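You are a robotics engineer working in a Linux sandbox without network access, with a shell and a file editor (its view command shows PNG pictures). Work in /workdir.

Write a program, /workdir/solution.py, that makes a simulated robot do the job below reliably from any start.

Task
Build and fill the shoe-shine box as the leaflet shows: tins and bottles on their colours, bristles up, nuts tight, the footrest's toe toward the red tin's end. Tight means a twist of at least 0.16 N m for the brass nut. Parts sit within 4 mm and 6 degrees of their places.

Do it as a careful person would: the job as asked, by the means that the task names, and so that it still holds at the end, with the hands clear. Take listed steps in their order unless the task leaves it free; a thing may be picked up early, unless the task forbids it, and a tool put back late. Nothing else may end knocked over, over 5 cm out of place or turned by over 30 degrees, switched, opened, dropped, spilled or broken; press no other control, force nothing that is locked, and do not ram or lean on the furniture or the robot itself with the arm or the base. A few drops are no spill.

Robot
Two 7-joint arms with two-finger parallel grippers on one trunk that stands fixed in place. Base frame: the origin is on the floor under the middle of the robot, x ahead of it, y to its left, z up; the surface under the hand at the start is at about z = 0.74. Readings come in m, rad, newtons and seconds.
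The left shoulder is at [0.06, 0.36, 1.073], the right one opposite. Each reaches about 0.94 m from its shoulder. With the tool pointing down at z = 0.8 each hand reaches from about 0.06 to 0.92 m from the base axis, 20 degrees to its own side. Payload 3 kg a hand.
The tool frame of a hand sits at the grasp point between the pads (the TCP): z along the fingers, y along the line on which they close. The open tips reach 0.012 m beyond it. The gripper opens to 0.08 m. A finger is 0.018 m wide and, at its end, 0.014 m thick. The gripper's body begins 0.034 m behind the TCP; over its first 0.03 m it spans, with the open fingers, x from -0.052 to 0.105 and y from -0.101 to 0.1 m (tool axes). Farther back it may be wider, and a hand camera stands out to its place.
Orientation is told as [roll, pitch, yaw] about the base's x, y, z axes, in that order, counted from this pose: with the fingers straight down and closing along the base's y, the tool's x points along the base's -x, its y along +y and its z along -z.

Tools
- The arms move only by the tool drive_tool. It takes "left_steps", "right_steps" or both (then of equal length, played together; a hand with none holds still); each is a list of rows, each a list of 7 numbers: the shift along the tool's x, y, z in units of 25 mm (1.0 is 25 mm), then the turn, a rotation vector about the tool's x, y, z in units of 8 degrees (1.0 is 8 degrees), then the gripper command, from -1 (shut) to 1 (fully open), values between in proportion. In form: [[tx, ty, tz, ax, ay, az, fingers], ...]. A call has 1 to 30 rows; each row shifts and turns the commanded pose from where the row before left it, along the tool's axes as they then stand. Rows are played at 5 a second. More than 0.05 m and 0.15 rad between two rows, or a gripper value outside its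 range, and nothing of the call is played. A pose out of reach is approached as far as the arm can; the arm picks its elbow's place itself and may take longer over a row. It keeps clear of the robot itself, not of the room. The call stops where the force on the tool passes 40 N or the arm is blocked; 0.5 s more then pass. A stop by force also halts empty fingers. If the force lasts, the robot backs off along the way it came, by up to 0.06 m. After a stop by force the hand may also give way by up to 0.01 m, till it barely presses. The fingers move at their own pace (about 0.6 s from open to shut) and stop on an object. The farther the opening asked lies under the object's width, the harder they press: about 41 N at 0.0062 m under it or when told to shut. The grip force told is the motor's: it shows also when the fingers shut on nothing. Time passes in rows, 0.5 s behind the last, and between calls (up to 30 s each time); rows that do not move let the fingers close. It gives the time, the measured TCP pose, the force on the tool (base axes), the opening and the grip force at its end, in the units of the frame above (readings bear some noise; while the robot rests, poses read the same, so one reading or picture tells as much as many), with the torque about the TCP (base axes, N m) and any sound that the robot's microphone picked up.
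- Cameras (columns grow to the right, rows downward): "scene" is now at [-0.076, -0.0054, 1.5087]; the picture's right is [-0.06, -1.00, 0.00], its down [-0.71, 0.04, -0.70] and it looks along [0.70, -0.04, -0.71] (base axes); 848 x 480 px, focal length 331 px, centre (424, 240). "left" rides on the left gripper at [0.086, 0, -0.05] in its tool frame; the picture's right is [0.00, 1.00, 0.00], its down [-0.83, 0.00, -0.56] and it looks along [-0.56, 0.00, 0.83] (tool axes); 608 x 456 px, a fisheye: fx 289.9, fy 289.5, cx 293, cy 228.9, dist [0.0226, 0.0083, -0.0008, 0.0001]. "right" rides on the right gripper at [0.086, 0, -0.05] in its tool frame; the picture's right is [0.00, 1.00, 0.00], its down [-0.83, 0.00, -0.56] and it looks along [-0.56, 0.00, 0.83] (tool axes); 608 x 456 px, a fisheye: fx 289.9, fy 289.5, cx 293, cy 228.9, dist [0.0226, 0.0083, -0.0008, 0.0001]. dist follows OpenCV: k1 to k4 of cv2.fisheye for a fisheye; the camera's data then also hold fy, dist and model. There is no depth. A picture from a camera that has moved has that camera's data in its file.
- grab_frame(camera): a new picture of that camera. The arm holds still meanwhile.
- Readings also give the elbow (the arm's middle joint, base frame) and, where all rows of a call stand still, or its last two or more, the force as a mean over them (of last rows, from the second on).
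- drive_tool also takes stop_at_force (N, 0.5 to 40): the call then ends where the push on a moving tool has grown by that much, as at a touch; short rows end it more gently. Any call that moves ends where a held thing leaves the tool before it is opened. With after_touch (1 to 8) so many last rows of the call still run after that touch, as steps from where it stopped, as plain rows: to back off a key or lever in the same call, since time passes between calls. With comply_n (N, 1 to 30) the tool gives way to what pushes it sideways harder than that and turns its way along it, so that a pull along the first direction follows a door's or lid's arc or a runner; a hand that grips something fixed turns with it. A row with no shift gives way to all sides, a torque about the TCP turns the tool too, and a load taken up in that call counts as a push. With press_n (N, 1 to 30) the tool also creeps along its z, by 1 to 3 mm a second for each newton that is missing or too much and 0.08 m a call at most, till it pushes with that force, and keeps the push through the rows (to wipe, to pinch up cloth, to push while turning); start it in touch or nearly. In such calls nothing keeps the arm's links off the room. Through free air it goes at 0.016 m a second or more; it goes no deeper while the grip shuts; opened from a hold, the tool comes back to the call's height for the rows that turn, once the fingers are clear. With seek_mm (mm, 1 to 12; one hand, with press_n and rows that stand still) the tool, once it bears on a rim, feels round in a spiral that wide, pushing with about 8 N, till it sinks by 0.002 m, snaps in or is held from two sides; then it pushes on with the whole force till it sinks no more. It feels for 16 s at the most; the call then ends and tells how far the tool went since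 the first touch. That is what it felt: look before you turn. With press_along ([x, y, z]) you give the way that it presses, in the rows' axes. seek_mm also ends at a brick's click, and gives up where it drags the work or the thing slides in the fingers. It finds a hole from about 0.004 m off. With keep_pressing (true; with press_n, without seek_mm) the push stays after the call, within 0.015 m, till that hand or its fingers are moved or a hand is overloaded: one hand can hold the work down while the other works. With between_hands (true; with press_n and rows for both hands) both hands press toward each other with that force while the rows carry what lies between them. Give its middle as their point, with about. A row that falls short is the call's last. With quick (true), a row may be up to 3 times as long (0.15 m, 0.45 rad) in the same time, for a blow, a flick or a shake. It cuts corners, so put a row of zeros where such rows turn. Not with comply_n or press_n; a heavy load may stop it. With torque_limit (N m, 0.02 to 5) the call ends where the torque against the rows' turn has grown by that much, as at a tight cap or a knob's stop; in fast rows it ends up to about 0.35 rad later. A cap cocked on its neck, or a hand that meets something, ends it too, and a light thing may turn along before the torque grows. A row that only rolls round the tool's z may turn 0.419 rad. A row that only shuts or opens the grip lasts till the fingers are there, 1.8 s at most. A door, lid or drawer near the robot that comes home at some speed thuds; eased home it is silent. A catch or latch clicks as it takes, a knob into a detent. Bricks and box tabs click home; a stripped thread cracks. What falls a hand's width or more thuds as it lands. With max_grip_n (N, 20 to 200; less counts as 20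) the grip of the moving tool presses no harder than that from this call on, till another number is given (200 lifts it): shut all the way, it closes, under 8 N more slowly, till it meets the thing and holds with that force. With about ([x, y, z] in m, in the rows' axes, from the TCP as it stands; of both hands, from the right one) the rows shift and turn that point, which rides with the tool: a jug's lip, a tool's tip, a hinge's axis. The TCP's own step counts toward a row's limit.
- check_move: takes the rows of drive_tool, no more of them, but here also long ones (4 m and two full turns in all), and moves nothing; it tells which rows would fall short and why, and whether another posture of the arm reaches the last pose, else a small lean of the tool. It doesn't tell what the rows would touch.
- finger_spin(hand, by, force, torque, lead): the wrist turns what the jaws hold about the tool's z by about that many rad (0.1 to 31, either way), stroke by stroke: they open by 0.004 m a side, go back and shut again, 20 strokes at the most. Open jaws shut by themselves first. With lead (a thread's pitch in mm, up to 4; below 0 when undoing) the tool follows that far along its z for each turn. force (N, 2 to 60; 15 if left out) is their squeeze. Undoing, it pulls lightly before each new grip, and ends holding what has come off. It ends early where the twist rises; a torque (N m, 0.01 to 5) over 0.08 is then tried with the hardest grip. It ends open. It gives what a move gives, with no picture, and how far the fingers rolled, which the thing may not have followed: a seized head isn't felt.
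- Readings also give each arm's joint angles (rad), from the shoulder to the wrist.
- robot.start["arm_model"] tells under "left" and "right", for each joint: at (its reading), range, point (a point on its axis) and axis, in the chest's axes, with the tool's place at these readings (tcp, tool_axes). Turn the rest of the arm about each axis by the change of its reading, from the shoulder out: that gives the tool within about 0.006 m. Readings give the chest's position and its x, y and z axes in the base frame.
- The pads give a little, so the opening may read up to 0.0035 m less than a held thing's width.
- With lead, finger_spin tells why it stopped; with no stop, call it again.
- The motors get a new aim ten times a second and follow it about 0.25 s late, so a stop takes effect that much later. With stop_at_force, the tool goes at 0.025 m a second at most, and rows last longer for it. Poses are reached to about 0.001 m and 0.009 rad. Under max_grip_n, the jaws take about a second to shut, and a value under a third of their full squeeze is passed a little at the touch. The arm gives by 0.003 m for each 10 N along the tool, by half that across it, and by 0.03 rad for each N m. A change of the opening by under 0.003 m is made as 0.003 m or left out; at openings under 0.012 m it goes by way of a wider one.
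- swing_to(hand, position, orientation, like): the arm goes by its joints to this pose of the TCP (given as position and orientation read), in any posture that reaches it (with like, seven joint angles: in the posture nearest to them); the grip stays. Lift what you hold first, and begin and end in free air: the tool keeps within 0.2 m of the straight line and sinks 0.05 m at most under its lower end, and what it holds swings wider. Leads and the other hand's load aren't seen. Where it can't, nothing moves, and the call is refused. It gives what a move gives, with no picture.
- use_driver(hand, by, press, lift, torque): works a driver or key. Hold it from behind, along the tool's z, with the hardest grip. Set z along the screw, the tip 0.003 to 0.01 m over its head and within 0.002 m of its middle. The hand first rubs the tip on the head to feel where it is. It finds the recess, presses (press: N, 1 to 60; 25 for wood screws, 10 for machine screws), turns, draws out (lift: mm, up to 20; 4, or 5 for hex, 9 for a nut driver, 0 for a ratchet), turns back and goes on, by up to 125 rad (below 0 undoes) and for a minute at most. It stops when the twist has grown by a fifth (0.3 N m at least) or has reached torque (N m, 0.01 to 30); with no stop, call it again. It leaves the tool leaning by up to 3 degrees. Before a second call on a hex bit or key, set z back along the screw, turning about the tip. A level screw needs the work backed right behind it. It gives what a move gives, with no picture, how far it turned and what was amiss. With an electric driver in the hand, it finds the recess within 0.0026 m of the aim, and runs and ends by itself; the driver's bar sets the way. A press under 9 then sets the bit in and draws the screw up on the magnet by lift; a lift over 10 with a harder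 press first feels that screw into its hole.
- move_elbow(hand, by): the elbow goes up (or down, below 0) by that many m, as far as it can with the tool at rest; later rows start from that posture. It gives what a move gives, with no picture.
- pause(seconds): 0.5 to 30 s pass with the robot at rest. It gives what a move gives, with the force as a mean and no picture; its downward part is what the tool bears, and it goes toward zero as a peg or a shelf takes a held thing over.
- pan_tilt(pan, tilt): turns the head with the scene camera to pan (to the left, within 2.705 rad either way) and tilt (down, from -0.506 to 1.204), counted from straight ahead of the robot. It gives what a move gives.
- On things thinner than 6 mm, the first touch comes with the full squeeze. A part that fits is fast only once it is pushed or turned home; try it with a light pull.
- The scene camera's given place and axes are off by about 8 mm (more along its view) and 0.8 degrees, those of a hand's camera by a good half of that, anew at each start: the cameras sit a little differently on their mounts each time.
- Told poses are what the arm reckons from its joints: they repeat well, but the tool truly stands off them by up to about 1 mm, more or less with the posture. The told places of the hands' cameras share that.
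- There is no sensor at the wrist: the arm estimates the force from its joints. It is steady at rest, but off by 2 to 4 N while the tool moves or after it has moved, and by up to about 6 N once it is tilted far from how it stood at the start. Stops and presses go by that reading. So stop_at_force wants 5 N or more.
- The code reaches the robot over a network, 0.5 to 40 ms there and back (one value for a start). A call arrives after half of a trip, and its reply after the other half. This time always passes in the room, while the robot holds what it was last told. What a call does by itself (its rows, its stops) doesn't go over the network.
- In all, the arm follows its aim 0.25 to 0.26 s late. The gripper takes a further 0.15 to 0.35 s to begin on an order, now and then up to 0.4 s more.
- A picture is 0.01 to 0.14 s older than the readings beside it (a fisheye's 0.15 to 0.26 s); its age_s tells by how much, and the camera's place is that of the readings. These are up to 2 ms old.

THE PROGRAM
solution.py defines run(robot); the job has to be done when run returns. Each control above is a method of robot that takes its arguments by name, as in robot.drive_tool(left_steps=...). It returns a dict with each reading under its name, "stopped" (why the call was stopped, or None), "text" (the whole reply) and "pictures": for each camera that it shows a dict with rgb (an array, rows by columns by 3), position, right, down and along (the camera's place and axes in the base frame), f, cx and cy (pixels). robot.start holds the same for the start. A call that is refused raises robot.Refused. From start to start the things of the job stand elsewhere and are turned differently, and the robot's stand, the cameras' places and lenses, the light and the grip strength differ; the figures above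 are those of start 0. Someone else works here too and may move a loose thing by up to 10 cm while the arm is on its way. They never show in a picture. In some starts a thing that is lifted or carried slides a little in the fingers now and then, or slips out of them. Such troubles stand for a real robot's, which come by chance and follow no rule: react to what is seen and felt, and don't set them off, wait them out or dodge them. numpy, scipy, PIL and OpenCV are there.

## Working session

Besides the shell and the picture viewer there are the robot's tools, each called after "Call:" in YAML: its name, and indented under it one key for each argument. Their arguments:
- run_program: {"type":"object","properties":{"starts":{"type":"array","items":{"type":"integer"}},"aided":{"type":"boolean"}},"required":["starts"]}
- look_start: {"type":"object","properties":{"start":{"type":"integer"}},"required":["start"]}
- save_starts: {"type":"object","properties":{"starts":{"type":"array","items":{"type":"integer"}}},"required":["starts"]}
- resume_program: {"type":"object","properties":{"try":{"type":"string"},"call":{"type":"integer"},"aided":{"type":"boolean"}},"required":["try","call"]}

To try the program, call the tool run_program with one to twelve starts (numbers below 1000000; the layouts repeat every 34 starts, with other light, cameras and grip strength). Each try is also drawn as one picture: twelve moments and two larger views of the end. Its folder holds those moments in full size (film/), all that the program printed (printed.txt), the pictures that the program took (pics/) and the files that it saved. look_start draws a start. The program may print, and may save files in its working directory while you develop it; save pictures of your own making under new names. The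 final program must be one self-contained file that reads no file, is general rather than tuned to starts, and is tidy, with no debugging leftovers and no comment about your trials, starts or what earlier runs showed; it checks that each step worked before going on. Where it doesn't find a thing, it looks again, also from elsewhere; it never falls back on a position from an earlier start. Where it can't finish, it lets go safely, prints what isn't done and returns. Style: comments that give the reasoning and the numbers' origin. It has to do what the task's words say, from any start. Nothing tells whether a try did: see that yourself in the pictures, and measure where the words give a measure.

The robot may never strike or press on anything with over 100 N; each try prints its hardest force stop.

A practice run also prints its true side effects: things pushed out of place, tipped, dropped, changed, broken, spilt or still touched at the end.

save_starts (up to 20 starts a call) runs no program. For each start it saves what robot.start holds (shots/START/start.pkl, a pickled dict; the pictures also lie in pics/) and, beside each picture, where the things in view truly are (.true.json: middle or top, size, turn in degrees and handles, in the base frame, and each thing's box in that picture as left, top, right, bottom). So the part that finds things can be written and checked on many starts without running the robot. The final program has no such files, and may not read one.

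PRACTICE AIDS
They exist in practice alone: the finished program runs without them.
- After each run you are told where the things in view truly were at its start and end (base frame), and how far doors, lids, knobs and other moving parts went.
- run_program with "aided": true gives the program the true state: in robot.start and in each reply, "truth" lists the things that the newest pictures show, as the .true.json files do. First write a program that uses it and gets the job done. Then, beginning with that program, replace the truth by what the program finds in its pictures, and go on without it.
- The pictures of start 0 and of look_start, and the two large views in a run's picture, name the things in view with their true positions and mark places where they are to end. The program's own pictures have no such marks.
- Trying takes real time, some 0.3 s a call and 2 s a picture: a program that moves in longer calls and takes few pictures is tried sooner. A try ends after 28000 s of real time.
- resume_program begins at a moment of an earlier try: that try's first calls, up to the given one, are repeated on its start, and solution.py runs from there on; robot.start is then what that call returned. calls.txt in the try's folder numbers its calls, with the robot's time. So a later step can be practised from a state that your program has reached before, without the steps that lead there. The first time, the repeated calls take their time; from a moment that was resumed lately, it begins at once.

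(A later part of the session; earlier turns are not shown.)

```bash
cd /workdir/dev; ls; wc -l src/*; diff <(cat ../solution.py) final_a.py && echo same
```

```text
b0.pkl
b1.pkl
build.sh
cal.pkl
cal0.py
cal_old.pkl
cols.pkl
d0.npy
de0.pkl
de1.pkl
dr0.pkl
dr1.pkl
e1.py
e2.py
e3.py
e4.py
e5.py
e6.py
e7.py
ed.py
explib.py
final_a.py
h0.pkl
h1.pkl
holds.py
late0.txt
late1.txt
lay.py
lg.sh
lib.py
m1.py
m2.py
o0.txt
o1.txt
p0.pkl
p1.pkl
phys.py
q0.txt
q7.pkl
r0.txt
r1.txt
reg21.txt
s_007_start12.pkl
s_007_start6.pkl
s_009_start0.pkl
s_009_start10.pkl
s_009_start17.pkl
s_009_start18.pkl
s_009_start23.pkl
s_009_start24.pkl
s_009_start25.pkl
s_009_start7.pkl
s_010_start16.pkl
s_010_start2.pkl
s_010_start22.pkl
s_010_start30.pkl
s_010_start33.pkl
s_010_start9.pkl
sheet.py
src
src_013
src_014
src_018
src_021
src_022
src_023
src_028
src_029
src_030
st.py
t1.py
t10.py
t11.py
t12.py
t13.py
t14.py
t15.py
t16.py
t17.py
t18.py
t19.py
t2.py
t20.py
t21.py
t22.py
t23.py
t24.py
t25.py
t26.py
t27.py
t28.py
t29.py
t3.py
t30.py
t31.py
t32.py
t33.py
t34.py
t35.py
t36.py
t37.py
t38.py
t39.py
t4.py
t40.py
t41.py
t42.py
t43.py
t44.py
t45.py
t46.py
t47.py
t48.py
t49.py
t5.py
t50.py
t51.py
t52.py
t53.py
t54.py
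t55.py
t56.py
t57.py
t58.py
t59.py
t6.py
t60.py
t61.py
t62.py
t63.py
t64.py
t65.py
t66.py
t7.py
t8.py
t9.py
up.py
ups.py
vis0.py
x1.py
x10.py
x2.py
x3.py
x4.py
x5.py
x6.py
x7.py
x8.py
x9.py
    24 src/00_head.py
   223 src/10_geom.py
   109 src/20_shapes.py
   203 src/30_vision.py
    66 src/35_base.py
   110 src/40_world.py
   165 src/45_find.py
   290 src/47_scene.py
   243 src/50_arm.py
   493 src/60_plan.py
   100 src/65_places.py
   556 src/70_job.py
  2582 total
same
```

```bash
cd /workdir/dev; cat src/47_scene.py
```

```text
# ---------------------------------------------------------------------------
# The scene: what the pictures have shown of every part
# ---------------------------------------------------------------------------

# Likeness from which a part counts as plainly seen and as found, and under which it is in doubt and gone.
CLEAR, FOUND, DOUBTFUL, GONE = 0.5, 0.36, 0.2, 0.08

# How a part may lie about, as turns about its x axis in degrees: upright, over the work board's
# edge or against the leaflet, on its side, upside down. The footrest tips over its row of pegs.
# The rarer a stance is, the more it has to beat the others by in likeness.
LEANS = {'tin': {0: 0, 22: 0.02, 90: 0.2, 180: 0.28}, 'nut': {0: 0, 24: 0.04, 90: 0.1, 180: 0.1},
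         'bottle': {0: 0, 32: 0.03, 55: 0.03, 90: 0}, 'dauber': {0: 0, 40: 0.03, 70: 0.03, 94: 0},
         'brush': {0: 0, 22: 0.03, 90: 0.08, 180: 0.1}, 'footrest': {0: 0, 52: 0, -52: 0, 180: 0.08},
         'bridge': {0: 0, 90: 0.05}, 'divider': {0: 0, 45: 0.05, 90: 0}, 'board': {0: 0, 45: 0.05, 90: 0}}

PAD = np.array([(x, 0, z) for x in range(-8, 9, 2) for z in range(-6, 12, 2)]) * MM   # points on a finger's pad, in the tool's axes


def is_round(kind):
    return kind.split()[-1] in ('tin', 'bottle', 'dauber', 'nut')


def is_tall(kind):
    return kind.split()[-1] in ('bottle', 'dauber')


def is_plank(kind):
    return kind.split()[-1] in ('divider', 'board', 'bridge')


def is_long(kind):
    return SHAPES[kind].radius > 60 * MM


def hangs_by_stud(thing, gap):
    return thing.kind == 'end board' and gap < 8 * MM


def odd_leans(thing):
    """Every way in which a fallen part may lie on others: rolled about its length, and with one end up to 80 mm higher."""
    rolls = range(-165 if thing.kind == 'footrest' else 0, 181, 15)
    pitches = [0] if is_round(thing.kind) else np.arange(-3, 4) * 14 * MM / thing.shape.radius
    return [(turn(y=pitch) @ turn(x=roll * DEG), 0.25) for roll in rolls for pitch in pitches]


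def around(point, reach):
    return point[0] - reach, point[0] + reach, point[1] - reach, point[1] + reach


def within(point, region):
    return region[0] < point[0] < region[1] and region[2] < point[1] < region[3]


def is_level(pose):
    return tilt(pose) < 2 * DEG


class Scene:
    def __init__(self):
        self.base = Thing('base', np.eye(4), BASE)
        self.leaflet = Thing('leaflet', None, LEAFLET)
        self.fixtures = [self.base, self.leaflet, Thing('fittings', np.eye(4), FITTINGS), Thing('bin', np.eye(4), BIN)]
        self.things = [Thing(kind) for kind in (*SEATS, 'nut', 'nut', 'footrest')] + [Thing(*rack) for rack in RACKS]
        self.steps = leaflet_steps()
        self.places = [place for step in self.steps for place in step]
        self.failures = []

    def obstacles(self, *without):
        return Obstacles([t for t in self.fixtures + self.things if t not in without], self.failures)

    def others(self, *without):
        """What may hide a part."""
        return [(t.shape, t.pose) for t in [self.base, *self.things] if t.pose is not None and t not in without]

    @property
    def lost(self):
        return [t for t in self.things if t.pose is None]

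    def find_leaflet(self, views):
        """The leaflet stands behind the box, facing the robot. Returns whether it was found."""

        def best(poses):
            return max([fitted(views, LEAFLET, pose, (3, 6, 1, 0.1, 0.1, 1), self.others()) for pose in poses],
                       key=lambda found: found[1], default=(None, 0))

        stances = stances_of(LEAFLET, np.eye(4), np.arange(-14, 15) * DEG)
        pose, support = best(sweep(views, LEAFLET, stances, (0.21, 0.33, -0.09, 0.09), lambda points: [TABLE_Z], 8))
        if pose is not None:
            # Its long foot fixes all but the place along that line, which only its two sides show.
            pose, support = best([pose @ shift(y=y) for y in np.arange(-0.24, 0.24, 10 * MM)])
        self.leaflet.pose = pose
        return support > 0.4

    def base_in(self, views):
        """The base's pose as the views show it, or None. It is loose and slides under a few newtons."""
        old = self.base.pose
        level = frame(old[:3, 3] * (1, 1, 0), (0, 0, heading(old[:, 0])))
        pose, support = tracked(views, BASE, [level], (1, 1, 0.7, 0.12, 0.12, 0.2), (4, 4, 0.7, 0.12, 0.12, 1), self.others(self.base))
        return pose if support > 0.2 else None

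    def strayed_base_in(self, views):
        """The same for a base that has been pushed far. Its true pose has a support over 0.4, a false one under 0.3."""
        stances = stances_of(BASE, np.eye(4), np.arange(-25, 26, 2.5) * DEG)
        for guess in sweep(views, BASE, stances, around(self.base.centre, 0.14), lambda points: [BOARD_Z], 5):
            contents = [(t.shape, guess @ inverse(self.base.pose) @ t.pose) for t in self.things if t.place]
            pose, support = fitted(views, BASE, guess, (4, 4, 0.7, 0.12, 0.12, 1.5), contents, True)
            if support > 0.35 and likeness(views, BASE, pose, contents)[1] > 0.3:
                return pose
        return None

    def track_base(self, views, far=False):
        """Moves the base, with all that is in it, to where the views show it. Returns whether they do."""
        pose = self.base_in(views)
        if pose is None and far:
            pose = self.strayed_base_in(views)
        self.base.sure = pose is not None
        if self.base.sure:
            for thing in self.things:
                if thing.place:
                    thing.pose = pose @ inverse(self.base.pose) @ thing.pose
            self.base.pose = pose
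        return self.base.sure

    def fit_held(self, thing, tool, gap, views):
        """Corrects the pose of a thing between the pads, by the hand's own view and, if there is one, one from the side.

        It can only slide and swing in the plane of the pads, the tool's x-z plane. Returns how well it then shows.
        """
        others, shape, start = self.others(thing), thing.shape, thing.pose

        def rarity(slide, swing):
            # As a rule it has stayed put. If not, it has mostly slid downward, and that by any length.
            slide = np.maximum(slide / MM, (-np.inf, -np.inf, -11)) * (1, 1, 0.3)
            return 0.02 * np.linalg.norm(slide, axis=-1) + min(0.01 * abs(swing) / DEG, 0.06)

        def belies_gap(pose, slides):
            # What lies between the pads has to be as wide as they stand apart, or up to 3.5 mm wider.
            inner, outer = (shape.depth(carry(inverse(pose), carry(tool, PAD + (0, width / 2, 0)) - slides[:, None])).max(1)
                            for width in (gap - 3 * MM, gap + 5 * MM))
            return (inner < 0) | (outer > 0)

        slides = np.array([(x, 0, z) for x in range(-32, 33) for z in range(-32, 33)]) * MM @ tool[:3, :3].T
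        slides = slides[np.linalg.norm(slides - np.clip(slides, -20 * MM * UP, -5 * MM * UP), axis=1) < 11.5 * MM]
        belied = belies_gap(start, slides)
        # An end board that hangs by its stud swings farther, and spins about the stud too.
        most, spins, give = (48 * DEG, np.arange(-24, 25, 4) * DEG, 2) if hangs_by_stud(thing, gap) else (30 * DEG, [0], 0.5)
        # From one swing to the next, the thing's far end moves by about 1.5 mm.
        count = round(most / np.clip(1.5 * MM / shape.radius, 1.2 * DEG, 4 * DEG))
        rough = []
        for swing, spin in itertools.product(np.arange(-count, count + 1) * most / count, spins):
            pose = tool @ turn(y=swing) @ inverse(tool) @ start @ turn(z=spin)
            scores = shifted_scores(views, shape, pose, slides) - 0.2 * (rarity(slides, 3 * swing) + 0.3 * belied)
            rough += [(scores[k], swing, frame(slides[k]) @ pose) for k in np.argsort(-scores)[:30]]
        rough.sort(key=lambda guess: -guess[0])
        guesses = distinct(shape.corners, [start] + [pose for _, swing, pose in rough if swing == 0], 4, 2.5 * MM)
        guesses = distinct(shape.corners, guesses + [pose for _, _, pose in rough], 7, 2.5 * MM)
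        found = []
        for guess in guesses:
            pose, support = fitted(views, shape, guess, (1.2, 0.4, 1.2, give, 0.7, give, 3), others, False, tool)
            change, score = inverse(tool) @ pose @ inverse(start) @ tool, 0.6 * likeness(views, shape, pose, others)[0] + 0.4 * support
            doubt = rarity(tool[:3, :3] @ change[:3, 3], rotation_vector(change)[1]) + 0.3 * belies_gap(pose, np.zeros((1, 3)))[0]
            found.append((score - doubt, score, pose))
        _, score, thing.pose = max(found, key=lambda entry: entry[0])
        return score

    def refit(self, thing, views, wide=False):
        """Corrects a part's pose by the views. Returns its likeness, or None if they show too little of it."""
        others, guesses = self.others(thing), [thing.pose]
        if thing.place:
            spreads = (1.2, 1.2, 1, 0.7, 0.7, 0.7)
            if thing.kind == 'nut' and not thing.place.tight:
                guesses = [shift(z=height * MM) @ thing.place.goal(self) for height in (0, 3, 6)]
        else:
            spreads = (3, 3, 0.7, 0.3, 0.3, 2) if is_level(thing.pose) else (3, 3, 2, 4, 4, 4)
        poses = [fitted(views, thing.shape, guess, spreads, others, wide)[0] for guess in guesses]
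        (score, shown), pose = max([(likeness(views, thing.shape, pose, others), pose) for pose in poses], key=lambda found: found[0])
        if shown < 0.4:
            return None
        if is_round(thing.kind):
            # No picture tells a round part's roll, so it keeps the one that its grasp was planned for.
            pose = pose @ turn(z=-heading((inverse(thing.pose) @ pose)[:2, 0]))
        if score > DOUBTFUL:
            thing.pose = rested(thing.shape, pose)
        return score

    def seems_gone(self, thing, views, least_shown):
        """Whether a part that was felt and seen to sit in its place is plainly not there."""
        score, shown = likeness(views, thing.shape, thing.pose, self.others(thing))
        return score < GONE and shown > least_shown and not thing.trusted

    def misfit(self, shape, pose, without):
        """How far (m) a pose is from one in which a part could rest: sunk into something, afloat, or about to topple."""
        points, centre = carry(pose, shape.points), carry(pose, shape.centre)
        inner = carry(pose, shape.skin[:, :3] - 1.5 * MM * shape.skin[:, 3:])
        touch = ground(points) - points[:, 2]
        depth = touch.max()
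        for other in self.fixtures + self.things:
            if other.pose is not None and other is not without:
                if np.linalg.norm(other.centre - centre) < shape.radius + other.shape.radius:
                    back = inverse(other.pose)
                    into = other.shape.depth(carry(back, points))
                    touch = np.maximum(touch, into)
                    # Pins, sockets and racks reach into the parts that they hold. Two like parts at
                    # one pose only touch with their skins, so the room that they share counts too.
                    if other.kind != 'fittings':
                        depth = max(depth, into.max(), 50 * MM * np.mean(other.shape.depth(carry(back, inner)) > 0) - 5 * MM)
        # Its middle has to lie over the points on which it bears, or nearly does.
        bearing = cv2.convexHull(np.float32(points[touch > min(touch.max(), 0) - 3.5 * MM, :2] / MM))
        overhang = -cv2.pointPolygonTest(bearing, tuple(centre[:2] / MM), True) * MM
        return max(depth, -touch.max(), min(overhang, 8 * MM))

    def sightings(self, thing, views, region, odd=False):
        """Poses in a region that look like this part, in its usual stances or in the odd ones, each with the stance's rarity."""
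        shape, others = thing.shape, self.others(thing)
        # What falls into the filled box comes to lie on the parts there; elsewhere, on the tins, the bridge or the side boards.
        heaps = [0.012, 0.024, 0.036, 0.048] if any(t.place for t in self.things) else []
        heaps += [t.pose[2, 3] + BRIDGE_HEIGHT * MM for t in self.things if t.place and t.kind == 'bridge']
        beside = [0.009, 0.028] if thing.dropped and not odd else []
        # Holders keep a part at heights that the sweep does not try.
        held = [pose for kind, pose in RACKS if kind == thing.kind] + [
            shift(z=share * place.mouth) @ place.goal(self) for place in self.places for share in (0, 0.5) if place.kind == thing.kind]

        def levels(points):
            heights = np.unique(ground(points))
            return [*heights, *(heaps[odd::1 + odd] if heights.max() == 0 else beside)]

        usual = [(turn(x=lean * DEG), rarity) for lean, rarity in LEANS[thing.kind.split()[-1]].items()]
        for lean, rarity in odd_leans(thing) if odd else usual:
            # The far end of a part moves by 7 mm from one stance to the next.
            radius = shape.radius * (np.sin(tilt(lean)) if is_round(thing.kind) else 1)
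            yaws = np.linspace(0, 2 * np.pi, max(1, int(2 * np.pi * radius / (7 * MM))), endpoint=False)
            poses = sweep(views, shape, stances_of(shape, lean, yaws), region, levels, 1 if odd else 4)
            upright = is_level(lean) and not odd
            for pose in poses + held if upright else poses:
                pose = fitted(views, shape, pose, (3, 3, 1.2, 0.3, 0.3, 4) if upright else (3, 3, 3, 7, 7, 4), others)[0]
                # That a part has left its place takes plain proof.
                strayed = thing.last_place and apart(pose, thing.last_place.goal(self))[0] > 5 * MM
                yield pose, rarity * (0.2 if thing.dropped else 1) + 0.1 * bool(strayed)

    def search(self, things, views, region):
        """Gives lost parts the poses that explain the views best, the clearest first."""

        def merit(thing, pose, rarity):
            score, shown = likeness(views, thing.shape, pose, self.others(thing))
            # Up to 3 mm of misfit are within the errors. One view alone does not tell a part's height.
            return score - rarity - 0.04 * max(self.misfit(thing.shape, pose, thing) / MM - 3, 0) - 0.3 * max(1.5 - shown, 0)

        poses = {}
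        for thing in things:
            if thing.kind not in poses:
                found = poses[thing.kind] = list(self.sightings(thing, views, region))
                # The odd stances are many, so they are tried only round the spot where a part fell, and only in need.
                if thing.dropped and within(thing.last_seen, region) and not any(merit(thing, *one) > CLEAR + 0.15 for one in found):
                    found += self.sightings(thing, views, region, odd=True)
        queue = [[merit(thing, *found), thing, *found] for thing in things for found in poses[thing.kind]]
        while queue := sorted((entry for entry in queue if entry[1].pose is None and entry[0] > FOUND), key=lambda entry: -entry[0]):
            score, thing, pose, rarity = queue[0]
            # Parts found meanwhile may have taken its room.
            queue[0][0] = merit(thing, pose, rarity)
            if queue[0][0] > score - 0.01:
                thing.pose, thing.clear = rested(thing.shape, pose), score > CLEAR

    def update(self, views, region):
        """Checks what is known of a region against the views, and searches it for what is missing."""
        self.track_base(views, far=True)
        unclear = []
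        for thing in self.things:
            if thing.pose is None or not within(thing.centre, region):
                continue
            if thing.place and thing.sure:
                if self.seems_gone(thing, views, 1.2):
                    thing.lose()
                continue
            score = self.refit(thing, views, wide=not thing.place)
            if score is not None and score < (GONE if thing.place else CLEAR):
                unclear += [(thing, thing.pose)] * bool(score > DOUBTFUL)
                thing.lose()
        self.search(self.lost, views, region)
        for thing, pose in unclear:
            if thing.pose is None and self.misfit(thing.shape, pose, thing) < 5 * MM:
                thing.pose = pose
        self.take_stock()

    def take_stock(self):
        """Notes which parts sit in their places."""
        for place in self.places:
            sitting = [t for t in self.things if t.kind == place.kind and t.pose is not None and place.holds(self, t)]
            for thing in self.things:
                if thing.place is place or thing in sitting[:1]:
                    thing.place = place if thing in sitting[:1] else None
```

```bash
cd /workdir/dev; cat src/70_job.py
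```

```text
# ---------------------------------------------------------------------------
# The job
# ---------------------------------------------------------------------------

TRIES = 30           # carries and looks spent on one place before the job is given up
# N m, call by call; the third as a rule seats the nut. All are over the 0.16 that counts as tight. A weak grip slides at about 0.23.
TWISTS = (0.25, 0.25, 0.25, 0.22, 0.22, 0.2, 0.2, 0.19, 0.19)
TOUCH, PUSH = 7, 15  # N; the force reading is off by up to 4 N while the arm moves
SEATED = 4.5 * MM    # a part that stays higher than this has caught on something; the lowest rim is 6 mm high
THREAD = 6 * MM      # a nut that is set on its stud rests this far above the bridge
PITCH = 1 * MM
# Offsets along and across a part (mm) for its attempts at a holder; the boards' play is 0.5 to 1 mm each way.
ATTEMPTS = ((0, 0), (0, 0), (0, 0.6), (0, -0.6), (1, 0), (-1, 0))
LOOSE_PARTS = (-0.245, 0.21, -0.57, -0.1)   # the work board's right end and the table round it


def downward(x, y, z, yaw=0.0, pitch=0.0):
    return shift(x, y, z) @ turn(z=yaw) @ turn(y=pitch) @ DOWN


def with_room(seen, planned, room):
    """The tool's pose for a grasp as last seen or, failing room there, a little nearer to the planned one. None if neither has room.

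    The pads take up 2.5 mm and 4 degrees, which is also how well one picture shows a part that lies askew.
    """
    move, spin = planned[:3, 3] - seen[:3, 3], rotation_vector(planned @ inverse(seen))
    eased = nudged(seen, *(unit(change) * min(np.linalg.norm(change), most) for change, most in ((move, 2.5 * MM), (spin, 4 * DEG))))
    return next((tool for tool in (seen, eased) if room(tool) > -1 * MM), None)


class Job:
    def __init__(self, robot):
        self.robot = robot
        self.arms = [Arm(robot, side) for side in ('right', 'left')]
        self.arms[0].other, self.arms[1].other = self.arms[::-1]
        self.scene = Scene()

    # -- Looking ------------------------------------------------------------

    def spot_base(self):
        """The base's pose in the robot's axes, to about 3 cm, from the head camera."""
        best = (-1.0, None)
        for head in (None, (0.0, 0.85), (0.3, 0.8), (-0.3, 0.8)):
            if head:
                self.robot.pan_tilt(pan=head[0], tilt=head[1])
            self.robot.pause(seconds=0.5)
            view = View(self.robot.grab_frame(camera='scene')['pictures']['scene'], np.eye(4))
            # The table is at 0.74 m, and the hands reach it from about 0.45 to 0.95 m ahead.
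            found = match_base(view, shift(0.7, 0, 0.74 - TABLE_Z), 0.25, np.arange(-20, 21, 5) * DEG, 4 * MM)
            best = max(best, found, key=lambda found: found[0])
            if best[0] > 0.4:
                break
        return best[1]

    def calibrate_arm(self, arm, guess):
        """Looks at the base from four sides, which fixes the arm's pose of the box and its camera's errors."""
        for turned in (0, 20 * DEG, -20 * DEG):
            arm.box, arm.mount = guess, np.eye(4)
            reach, outward = np.linalg.norm(arm.shoulder[:2]), heading(-arm.shoulder)
            views = []
            for yaw, pitch, back, height in ((0, -10, 0.14, 0.17), (75, 10, 0.09, 0.2), (0, 22, 0.1, 0.2), (-75, 10, 0.09, 0.2)):
                # A hand that leans toward the robot reaches less far.
                back = max(back, reach - (0.66 if pitch > 15 else 0.74))
                pose = turn(z=outward + turned) @ downward(-back, 0, height, yaw * DEG - turned, pitch * DEG)
                arm.move([shift(z=60 * MM) @ pose, pose] if not views else [pose])
                views.append(arm.look())
            base, support = calibrate(views, np.eye(4))
            if support > 0.33:
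                break
        else:
            raise Trouble('the base was not found')
        arm.box = guess @ base
        for view in views:
            view.rebase(base)
        # Most of the work board's two ends is bare, so their median colour is the board's.
        board = np.vstack([level_grid(shift(z=BOARD_Z), (-0.195, 0.125), ends, 8 * MM).reshape(-1, 3)
                           for ends in ((-0.43, -0.16), (0.16, 0.43))])
        colours = [sample(view.smooth, view.project(board)[None])[0][view.clear(board, self.scene.others())] for view in views]
        arm.gain = BOARD_COLOUR / np.median(np.vstack(colours), 0)
        return views

    def survey(self):
        """Finds the base, the leaflet and the loose parts."""
        for arm in self.arms:
            arm.move([arm.park])
        guess, views = self.spot_base(), []
        for arm in self.arms[::-1]:
            views += self.calibrate_arm(arm, guess)
            if arm.side == 'left':
                arm.move([arm.park])
        self.scene.base.sure = True
        if not self.scene.find_leaflet(views):
            # Unseen, it is taken to stand as near as it can, right behind the work board.
            self.scene.leaflet.pose = shift(WORK_BOARD.high[0], 0, TABLE_Z)
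        arm, views = self.arms[0], []
        for x, y, pitch in ((-0.13, -0.25, 15), (-0.13, -0.41, 15), (0, -0.41, 0), (0, -0.25, 0)):
            self.go(arm, arm.within_reach(downward(x, y, 0.2, 0, pitch * DEG)))
            views.append(arm.look())
        self.scene.search(self.scene.lost, views, LOOSE_PARTS)

    def review(self, point, reach, distance):
        """Looks at a spot from three sides and brings the scene up to date there."""
        views = []
        for _ in range(3):
            arm, pose = viewpoint(sorted(self.arms, key=lambda arm: arm.is_parked), self.scene, point, distance, views)
            if arm:
                arm.opening = FULL_OPENING
                self.go(arm, pose)
                views.append(arm.look())
        if views:
            self.scene.update(views, around(point, reach))
        for thing in self.scene.things:
            if thing.pose is not None and np.linalg.norm(thing.centre - point) < 60 * MM and distance < 0.22:
                thing.sure = True

    def look_over(self):
        """Looks at the whole box."""
        self.review(carry(self.scene.base.pose, UP * 60 * MM), 0.16, 0.3)

    def hunt(self, thing, distance):
        """Looks for a lost part where it was seen last, and then all over the table."""
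        spots = [np.array([x, y, BOARD_Z]) for x in (-0.13, 0.13) for y in np.arange(-0.48, 0.5, 0.24)]
        if thing.last_seen is not None:
            last = thing.last_seen * (1, 1, 0)
            spots = [last] + sorted(spots, key=lambda spot: np.linalg.norm(spot - last))
        for spot in spots:
            if thing.pose is None:
                self.review(spot, 0.145, distance)
        if thing.pose is None and thing.last_place and not thing.last_place.filler(self.scene):
            # It was felt to sit and lies nowhere else, so it is only hard to see where it is.
            thing.place, thing.pose = thing.last_place, thing.last_place.goal(self.scene)
            thing.sure = thing.trusted = True

    def looks(self, arm):
        """The hand's own view and, if the other hand is watching, that one's too."""
        scene, helper, views = self.scene, arm.other, [arm.look()]
        base_seen = scene.track_base(views)
        if not helper.is_parked:
            view = helper.look(arm)
            if not base_seen:
                scene.track_base([view])
            elif (base := scene.base_in([view])) is not None:
                # The two arms disagree by about a millimetre. The base, which both see, takes that out.
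                view.rebase(base @ inverse(scene.base.pose))
            views.append(view)
        return views

    # -- Carrying -----------------------------------------------------------

    def travel(self, arm, goal):
        """Takes a hand to a pose through free air. Returns False if its joints or the other arm do not let it."""
        arm.raise_elbow()
        way = route(arm, self.scene.obstacles(arm.load), goal)
        # The balls round the two arms are some 2 cm too large on either side.
        if arm.room(way, arm.other.pose[None]).min() < -40 * MM:
            return False
        # A load is carried more gently, and one that hangs by a stud most gently.
        step, swing = (35, 7.5) if not arm.load else (10, 3.5) if hangs_by_stud(arm.load, arm.gap) else (25, 7.5)
        stopped = arm.drive(way, step * MM, swing * DEG)
        if stopped not in (None, SHORT):
            raise Trouble(f'the {arm.side} arm was stopped: {stopped}')
        return not stopped

    def park(self, arm):
        if not (arm.is_parked or self.travel(arm, arm.park)):
            arm.unwind()

    def go(self, arm, goal):
        """Like travel, after the other hand has made room, and with a second try from a fresh posture."""
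        self.park(arm.other)
        if self.travel(arm, goal):
            return True
        arm.unwind()
        return self.travel(arm, goal)

    def skirt(self, arm, goal):
        """Takes a nut round the box's front corners toward its stud. One that fell in under the bridge could not be got out."""
        side = np.sign(goal[1, 3])
        for y in (-0.16, 0.16):
            corner = shift(-0.13, side * y - goal[1, 3]) @ goal
            if side * arm.load.centre[1] < y and np.isfinite(arm.effort(corner[None])[0]):
                self.go(arm, corner)

    def watch(self, arm):
        """Has the other hand look on, since a hand's own camera cannot tell how far along its line of sight a thing has slid."""
        helper = arm.other
        helper.opening = FULL_OPENING
        for margin in (5 * MM, 60 * MM):
            pose = side_view(arm, self.scene, margin)
            # Where the robot itself finds the arms too near, the working one would be blocked.
            if pose is not None and self.travel(helper, pose) and 'other arm' not in helper.reading['text']:
                return
        self.park(helper)

    def approach(self, thing, leg):
        """Brings the open hand before a thing and looks. Returns the tool's pose for the grasp, or None if the plan no longer fits."""
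        arm, scene = leg.arm, self.scene
        grasp = inverse(thing.pose) @ leg.start @ leg.grasp.pose
        planned = thing.pose @ grasp
        arm.opening = min(leg.grasp.width + 2 * SPARE, FULL_OPENING)
        if not self.go(arm, arm.within_reach(planned @ shift(z=-STAND_OFF))):
            scene.failures.append(planned)
            return None
        view = arm.look()
        neighbours = [t for t in scene.things if t is not thing and t.pose is not None and not t.place and not t.sure
                      and np.linalg.norm(t.centre - planned[:3, 3]) < 0.13]
        for other, least in [(thing, DOUBTFUL if thing.sure else CLEAR)] + [(t, GONE) for t in neighbours]:
            score = scene.refit(other, [view], wide=other is thing)
            if score is not None and score < least:
                other.sure = False
                self.review(other.centre, 0.125, 0.21)
                return None
        if apart(thing.pose @ grasp, planned)[0] > 6 * MM:
            return None
        return with_room(thing.pose @ grasp, planned, lambda tool: scene.obstacles(thing).clearance(tool, padded_hand(arm.opening)))

    def take(self, thing, leg, tool):
        """Shuts the fingers on a thing."""
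        arm, grasp = leg.arm, leg.grasp
        arm.settle(tool @ shift(z=-35 * MM), 0.8 * MM)
        arm.drive([tool], step=4 * MM, stop_at_force=TOUCH + 1)
        if apart(arm.pose, tool)[0] > 3.5 * MM:
            raise Trouble(f'the fingers met something on their way to the {thing.kind}')
        arm.grip(0)
        # The pads give by up to 3.5 mm.
        if not (arm.gap > 2 * MM if grasp.rough else -4 * MM < arm.gap - grasp.width < 2.5 * MM):
            raise Trouble(f'the fingers shut to {arm.gap / MM:.1f} mm on the {thing.kind}')
        # The pads centre and square the thing; only what lies along them stays as the hand found it.
        off = inverse(arm.pose) @ tool
        arm.load, arm.hold = thing, frame(off[:3, 3] * (1, 0, 1), rotation_vector(off) * (0, 1, 0)) @ inverse(grasp.pose)
        thing.place, thing.sure = None, False

    def pick_up(self, thing, leg, tool):
        arm = leg.arm
        try:
            self.take(thing, leg, tool)
            # No part weighs as much as PUSH, so one that pulls harder is caught on something.
            if arm.drive([shift(z=(150 if leg.grasp.pivots else 30) * MM) @ arm.aim], step=5 * MM, stop_at_force=PUSH):
                raise Trouble(f'the {thing.kind} did not come up with the hand')
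        except Trouble:
            self.scene.failures.append(tool)
            thing.lose(dropped=arm.load is not None)
            arm.load = None
            raise

    def drag(self, thing, leg, tool):
        """Pulls a board along under the fingertips. Where it ends up is left to the cameras."""
        arm = leg.arm
        self.scene.failures.append(tool)
        arm.grip(0)
        arm.settle(tool @ shift(z=-35 * MM), 0.8 * MM)
        if arm.drive([tool @ shift(z=10 * MM)], step=3 * MM, stop_at_force=TOUCH):
            arm.drive([leg.goal @ inverse(leg.start) @ arm.aim], step=5 * MM, press_n=10, press_along=arm.downward)
            arm.told_aim, thing.pose = arm.told, leg.goal
        thing.lose(dropped=True)
        arm.back_off()

    def hand_over(self, thing, leg):
        """Passes a thing in the air to the other hand, which gets the side that the first one could not reach."""
        giver, taker, scene = leg.arm, leg.then.arm, self.scene
        grasp = inverse(leg.goal) @ leg.then.start @ leg.then.grasp.pose
        taker.opening = min(leg.then.grasp.width + 2 * SPARE, FULL_OPENING)
        if not (self.go(giver, leg.goal @ leg.grasp.pose) and self.travel(taker, thing.pose @ grasp @ shift(z=-CLEAR_OFF))):
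            scene.failures.append(leg.start @ leg.grasp.pose)
            raise Trouble('the hands do not meet')
        try:
            for back in (CLEAR_OFF, STAND_OFF):
                taker.move([thing.pose @ grasp @ shift(z=-back)], step=15 * MM)
                views = [giver.look(taker), taker.look(giver)]
                self.fit_hold(giver, views)
            # The two arms disagree by up to 2 mm, so the last word is with the hand that takes.
            scene.refit(thing, views[1:])
            hands = padded_hand(giver.gap), swept_hand(leg.then.grasp.width)
            tool = with_room(thing.pose @ grasp, giver.pose @ inverse(leg.grasp.pose) @ grasp,
                             lambda tool: blocks_apart(*hands, inverse(giver.pose) @ tool))
            if tool is None:
                raise Trouble(f'the {thing.kind} has slid so that the other hand has no room')
            self.take(thing, leg.then, tool)
            giver.load = None
        finally:
            empty, width = (taker, leg.then.grasp.width) if giver.load else (giver, leg.grasp.width)
            empty.grip(max(width + 2 * SPARE, empty.opening))
            empty.back_off(CLEAR_OFF)
            self.park(empty)

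    def fit_hold(self, arm, views):
        """Notes how the thing lies in the fingers, where it may have slid."""
        if arm.gap < 2 * MM:
            raise Trouble(f'the {arm.load.kind} has slipped out')
        self.scene.fit_held(arm.load, arm.pose, arm.gap, views)
        arm.hold = inverse(arm.pose) @ arm.load.pose

    def check_hold(self, arm):
        """Looks at the thing in the fingers and at what it is to be set on."""
        views = self.looks(arm)
        for other in self.scene.things:
            if other.place and other.kind in ('end board', 'bridge') and arm.load.kind in ('bridge', 'nut', 'footrest'):
                self.scene.refit(other, views)
        self.fit_hold(arm, views)

    def lower(self, arm, goal, mouth, feel):
        """Lowers the held thing from over its holder's mouth. Returns how far above its seat it stays."""
        thing, tool = arm.load, goal @ inverse(arm.hold)

        def height():
            return arm.pose[2, 3] - tool[2, 3]

        if self.scene.obstacles(thing).clearance(tool, padded_hand(arm.gap)) < -3 * MM:
            raise Trouble(f'the {thing.kind} has slid so that the hand has no room')
        if not arm.settle(shift(z=mouth + 5 * MM) @ tool):
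            raise Trouble(f'the hand does not get to where the {thing.kind} goes')
        if is_long(thing.kind):
            # Caught at one end, a long part swings in the fingers before any force shows. The cameras see that.
            arm.drive([shift(z=mouth - 7 * MM) @ tool], step=2 * MM, stop_at_force=TOUCH)
            expected = thing.pose
            self.check_hold(arm)
            if height() > mouth - 3 * MM or carry(thing.pose - expected, thing.shape.corners)[:, 2].max() > 4 * MM:
                return mouth
        arm.drive([shift(z=-3 * MM) @ tool], step=2 * MM, stop_at_force=TOUCH)
        if feel and height() > mouth - 3 * MM:
            arm.drive([arm.aim] * 5, press_n=10, seek_mm=3, press_along=arm.downward)
            arm.told_aim = arm.told
        if SEATED < height() < mouth - 2 * MM and thing.kind != 'nut':
            arm.drive([shift(z=-height() - 4 * MM) @ arm.aim], step=2 * MM, stop_at_force=PUSH)
        return height()

    def set_down(self, arm, pose, place=None):
        """Sets the held thing down at a pose, or into the place that this stands for, with a new look each time it catches."""
        scene, thing = self.scene, arm.load
        mouth = place.mouth if place else RACK_MOUTH
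        on_stud = place is not None and thing.kind == 'nut'
        like = inverse(place.goal(scene)) @ pose if place else None

        def goal():
            return place.goal(scene) @ like if place else pose

        def over():
            return shift(z=mouth + HOVER) @ goal() @ inverse(arm.hold)

        if on_stud:
            self.skirt(arm, over())
        if not self.go(arm, over()):
            raise Trouble(f'the hand does not get to where the {thing.kind} goes')
        self.watch(arm)
        for attempt, (along, across) in enumerate(ATTEMPTS if is_long(thing.kind) else ATTEMPTS[:3]):
            if attempt:
                arm.move([shift(z=over()[2, 3] - arm.aim[2, 3]) @ arm.aim, over()], step=8 * MM)
            self.check_hold(arm)
            if place and not scene.base.sure:
                raise Trouble('the box is not where it was')
            # Feeling round for the holder drags the loose base along, so it is not done often.
            feel = on_stud or (place is not None and attempt in (1, 2))
            if self.lower(arm, goal() @ shift(along * MM, across * MM), mouth, feel) < SEATED + THREAD * on_stud:
                return
        raise Trouble(f'the {thing.kind} does not go down')

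    def let_go(self, arm, width):
        thing, arm.load = arm.load, None
        thing.pose = rested(thing.shape, thing.pose)
        # Under 12 mm the fingers would first open wider of their own accord.
        arm.grip(max(width + 2 * RELEASE, 12.5 * MM))
        arm.back_off()

    def carry(self, thing, leg):
        tool = self.approach(thing, leg)
        if tool is None:
            return
        if not leg.grasp.width:
            return self.drag(thing, leg, tool)
        origin = tool @ inverse(leg.grasp.pose)
        self.pick_up(thing, leg, tool)
        if leg.grasp.rough:
            # It is laid on open ground, and looked at anew there.
            self.go(leg.arm, shift(z=HOVER) @ leg.goal @ leg.grasp.pose)
            return self.free(leg.arm)
        try:
            if leg.then:
                self.hand_over(thing, leg)
                leg, origin = leg.then, None
            self.set_down(leg.arm, leg.goal, leg.place)
        except Trouble:
            if self.still_holds(leg.arm):
                self.scene.failures.append(leg.goal @ leg.grasp.pose)
                self.put_back(thing, leg, origin)
            raise
        thing.place = leg.place
        if thing.kind == 'nut' and leg.place and leg.grasp.is_square:
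            leg.arm.load = None
            self.spin(leg.arm, thing, leg.grasp, THREAD)
        else:
            self.let_go(leg.arm, leg.grasp.width)
        self.confirm(leg.arm, thing)

    def put_back(self, thing, leg, origin):
        """Sets a thing down where it came from or, if it has changed hands since, on a free spot."""
        arm = leg.arm
        arm.move([shift(z=15 * MM) @ arm.aim], step=8 * MM)
        if origin is None:
            origin = refuge(self.arms, self.scene.obstacles(thing), thing, leg)
        self.set_down(arm, origin)
        self.let_go(arm, leg.grasp.width)
        self.confirm(arm, thing)

    def still_holds(self, arm):
        arm.call('pause', seconds=1)
        if arm.load and arm.gap < 2 * MM:
            arm.load.lose(dropped=True)
            arm.load = None
        return arm.load is not None

    def confirm(self, arm, thing):
        """Looks at a thing that the hand has just left, and at those that were placed before it."""
        scene, views = self.scene, self.looks(arm)
        score = scene.refit(thing, views)
        # A placed part was felt to sit, and may show poorly for glare, shade and its neighbours.
        if (score is not None and score < (GONE if thing.place else FOUND)) or (thing.place and not thing.place.holds(scene, thing)):
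            self.review(thing.centre, 0.1, 0.21)
        elif thing.place:
            thing.sure = True
        for other in scene.things:
            # Bottles and the dauber stand tall in low rings, and a passing part can knock them out.
            if other.place and other is not thing and is_tall(other.kind) and scene.seems_gone(other, views, 0.8):
                return self.review(other.centre, 0.1, 0.21)

    # -- The nuts -----------------------------------------------------------

    def spin(self, arm, nut, grasp, height):
        """Runs a nut down its stud from this height over the bridge, until it bears and stands a tight nut's twist."""
        place, goal = nut.place, nut.place.goal(self.scene)
        # The hand, the nut and the stud were each seen to a millimetre or so; the one in the middle is the best guess.
        middle = np.median([arm.pose[:2, 3], nut.pose[:2, 3], goal[:2, 3]], 0)
        twist, twists = arm.twist, 0

        def stand_ready():
            # The strokes leave the hand at any twist, a millimetre aside, and lagging behind the nut.
            arm.grip(grasp.width + 3 * SPARE)
            arm.twist_to(twist)
            arm.settle(downward(*middle, goal[2, 3] + grasp.pose[2, 3] + height, heading((arm.pose @ DOWN)[:2, 0])), 0.5 * MM)

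        stand_ready()
        for torque in TWISTS:
            reply = arm.call('finger_spin', hand=arm.side, by=min(2 * np.pi * height / PITCH + 4, 31),
                             lead=PITCH / MM, torque=torque, force=20)
            arm.told_aim, rolled = arm.told, abs(reply['fingers rolled'])
            height = max(height - PITCH * rolled / (2 * np.pi), 0)
            twists = twists + 1 if 'torque asked' in (reply['stopped'] or '') else 0
            stand_ready()
            # Fingers that rub may end a call too, so it takes two in a row: the second one
            # at once or, as weak fingers slide round a tight nut, with the whole thread run down.
            stuck = twists > 1 and (rolled < 1 or height == 0)
            if stuck or (reply['stopped'] and not twists):
                break
        # A nut that jams with half its thread still to go is cocked.
        place.tight = stuck and height < THREAD / 2
        nut.pose = goal if place.tight else shift(z=height) @ goal
        arm.back_off()

    def tighten(self, place):
        """Takes hold of a nut that is on its stud already."""
        nut = place.filler(self.scene)
        station = Station(self.arms, self.scene.obstacles(nut), alike('nut', nut.pose), GRASPS['nut'], square=True)
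        leg = plan_leg(station, station)
        if not leg:
            raise Trouble('no hand reaches the nut')
        tool = self.approach(nut, leg)
        if tool is not None:
            leg.arm.settle(tool @ shift(z=-20 * MM))
            leg.arm.move([tool], step=4 * MM, stop_at_force=TOUCH)
            self.spin(leg.arm, nut, leg.grasp, np.clip(nut.pose[2, 3] - place.goal(self.scene)[2, 3], 0, THREAD))
            self.confirm(leg.arm, nut)

    # -- The whole ----------------------------------------------------------

    def advance(self, places):
        """Does the next thing that brings one of these places nearer to being done."""
        scene = self.scene
        if not scene.base.sure:
            places[0].tries += 1
            return self.look_over()
        if scene.lost:
            thing = scene.lost[0]
            self.hunt(thing, 0.22 if places[0].tries >= TRIES / 2 else 0.27)
            # A search of the whole table is worth making only twice.
            places[0].tries += 1 if thing.pose is not None else TRIES / 2 + 1
            return
        if places[0].filler(scene):
            places[0].tries += 1
            return self.tighten(places[0])
        place, thing, leg = choose_leg(self.arms, scene, places)
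        place.tries += 1
        if not leg:
            parts = [t for t in scene.things if t.kind == place.kind and not t.place]
            place.tries += 2
            self.review(parts[int(place.tries) % len(parts)].centre, 0.125, 0.21)
        elif not (thing.sure or (thing.clear and is_level(thing.pose))):
            # One picture does not tell how a thing leans.
            self.review(thing.centre, 0.07, 0.19)
        else:
            self.carry(thing, leg)

    def free(self, arm):
        """Draws a hand back after trouble. What it still holds is lowered onto whatever is under it."""
        if self.still_holds(arm):
            thing = arm.load
            arm.drive([shift(z=-0.3) @ arm.aim], step=5 * MM, stop_at_force=TOUCH)
            arm.load = None
            thing.lose(dropped=True)
        arm.grip(max(arm.opening, arm.gap + 2 * RELEASE, 12.5 * MM))
        if arm.drive([arm.aim @ shift(z=-60 * MM)], step=8 * MM, stop_at_force=PUSH):
            arm.unwind()

    def undone(self):
        """The places of the first step that is not done."""
        steps = ([place for place in step if not place.is_done(self.scene)] for step in self.scene.steps)
        return next((places for places in steps if places), [])

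    def build(self):
        """Works through the leaflet, and looks the box over when all is done."""
        looked_over = False
        while (places := self.undone()) or not looked_over:
            if any(place.tries > TRIES for place in places):
                return
            try:
                looked_over = not places
                if places:
                    self.advance(places)
                else:
                    self.look_over()
            except Trouble as trouble:
                print(f'Trying again: {trouble}.')
                for arm in self.arms:
                    if not arm.is_parked:
                        self.free(arm)

    def withdraw(self):
        """Takes the hands clear of the work, each after it has set down what it may still hold."""
        for arm in self.arms:
            try:
                if arm.load:
                    self.free(arm)
                self.park(arm)
            except Trouble as trouble:
                print(f'The {arm.side} hand is not back at its side: {trouble}.')


def run(robot):
    job = Job(robot)
    try:
        job.survey()
        job.build()
    except Exception as error:
        # Whatever has ended the job, the hands must not be left in the work.
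        print(f'Stopped: {error!r}.')
    job.withdraw()
    left = [place.kind for place in job.scene.places if not place.is_done(job.scene)]
    print('Not done: ' + ', '.join(left) + '.' if left else 'The box is built and filled.')
```

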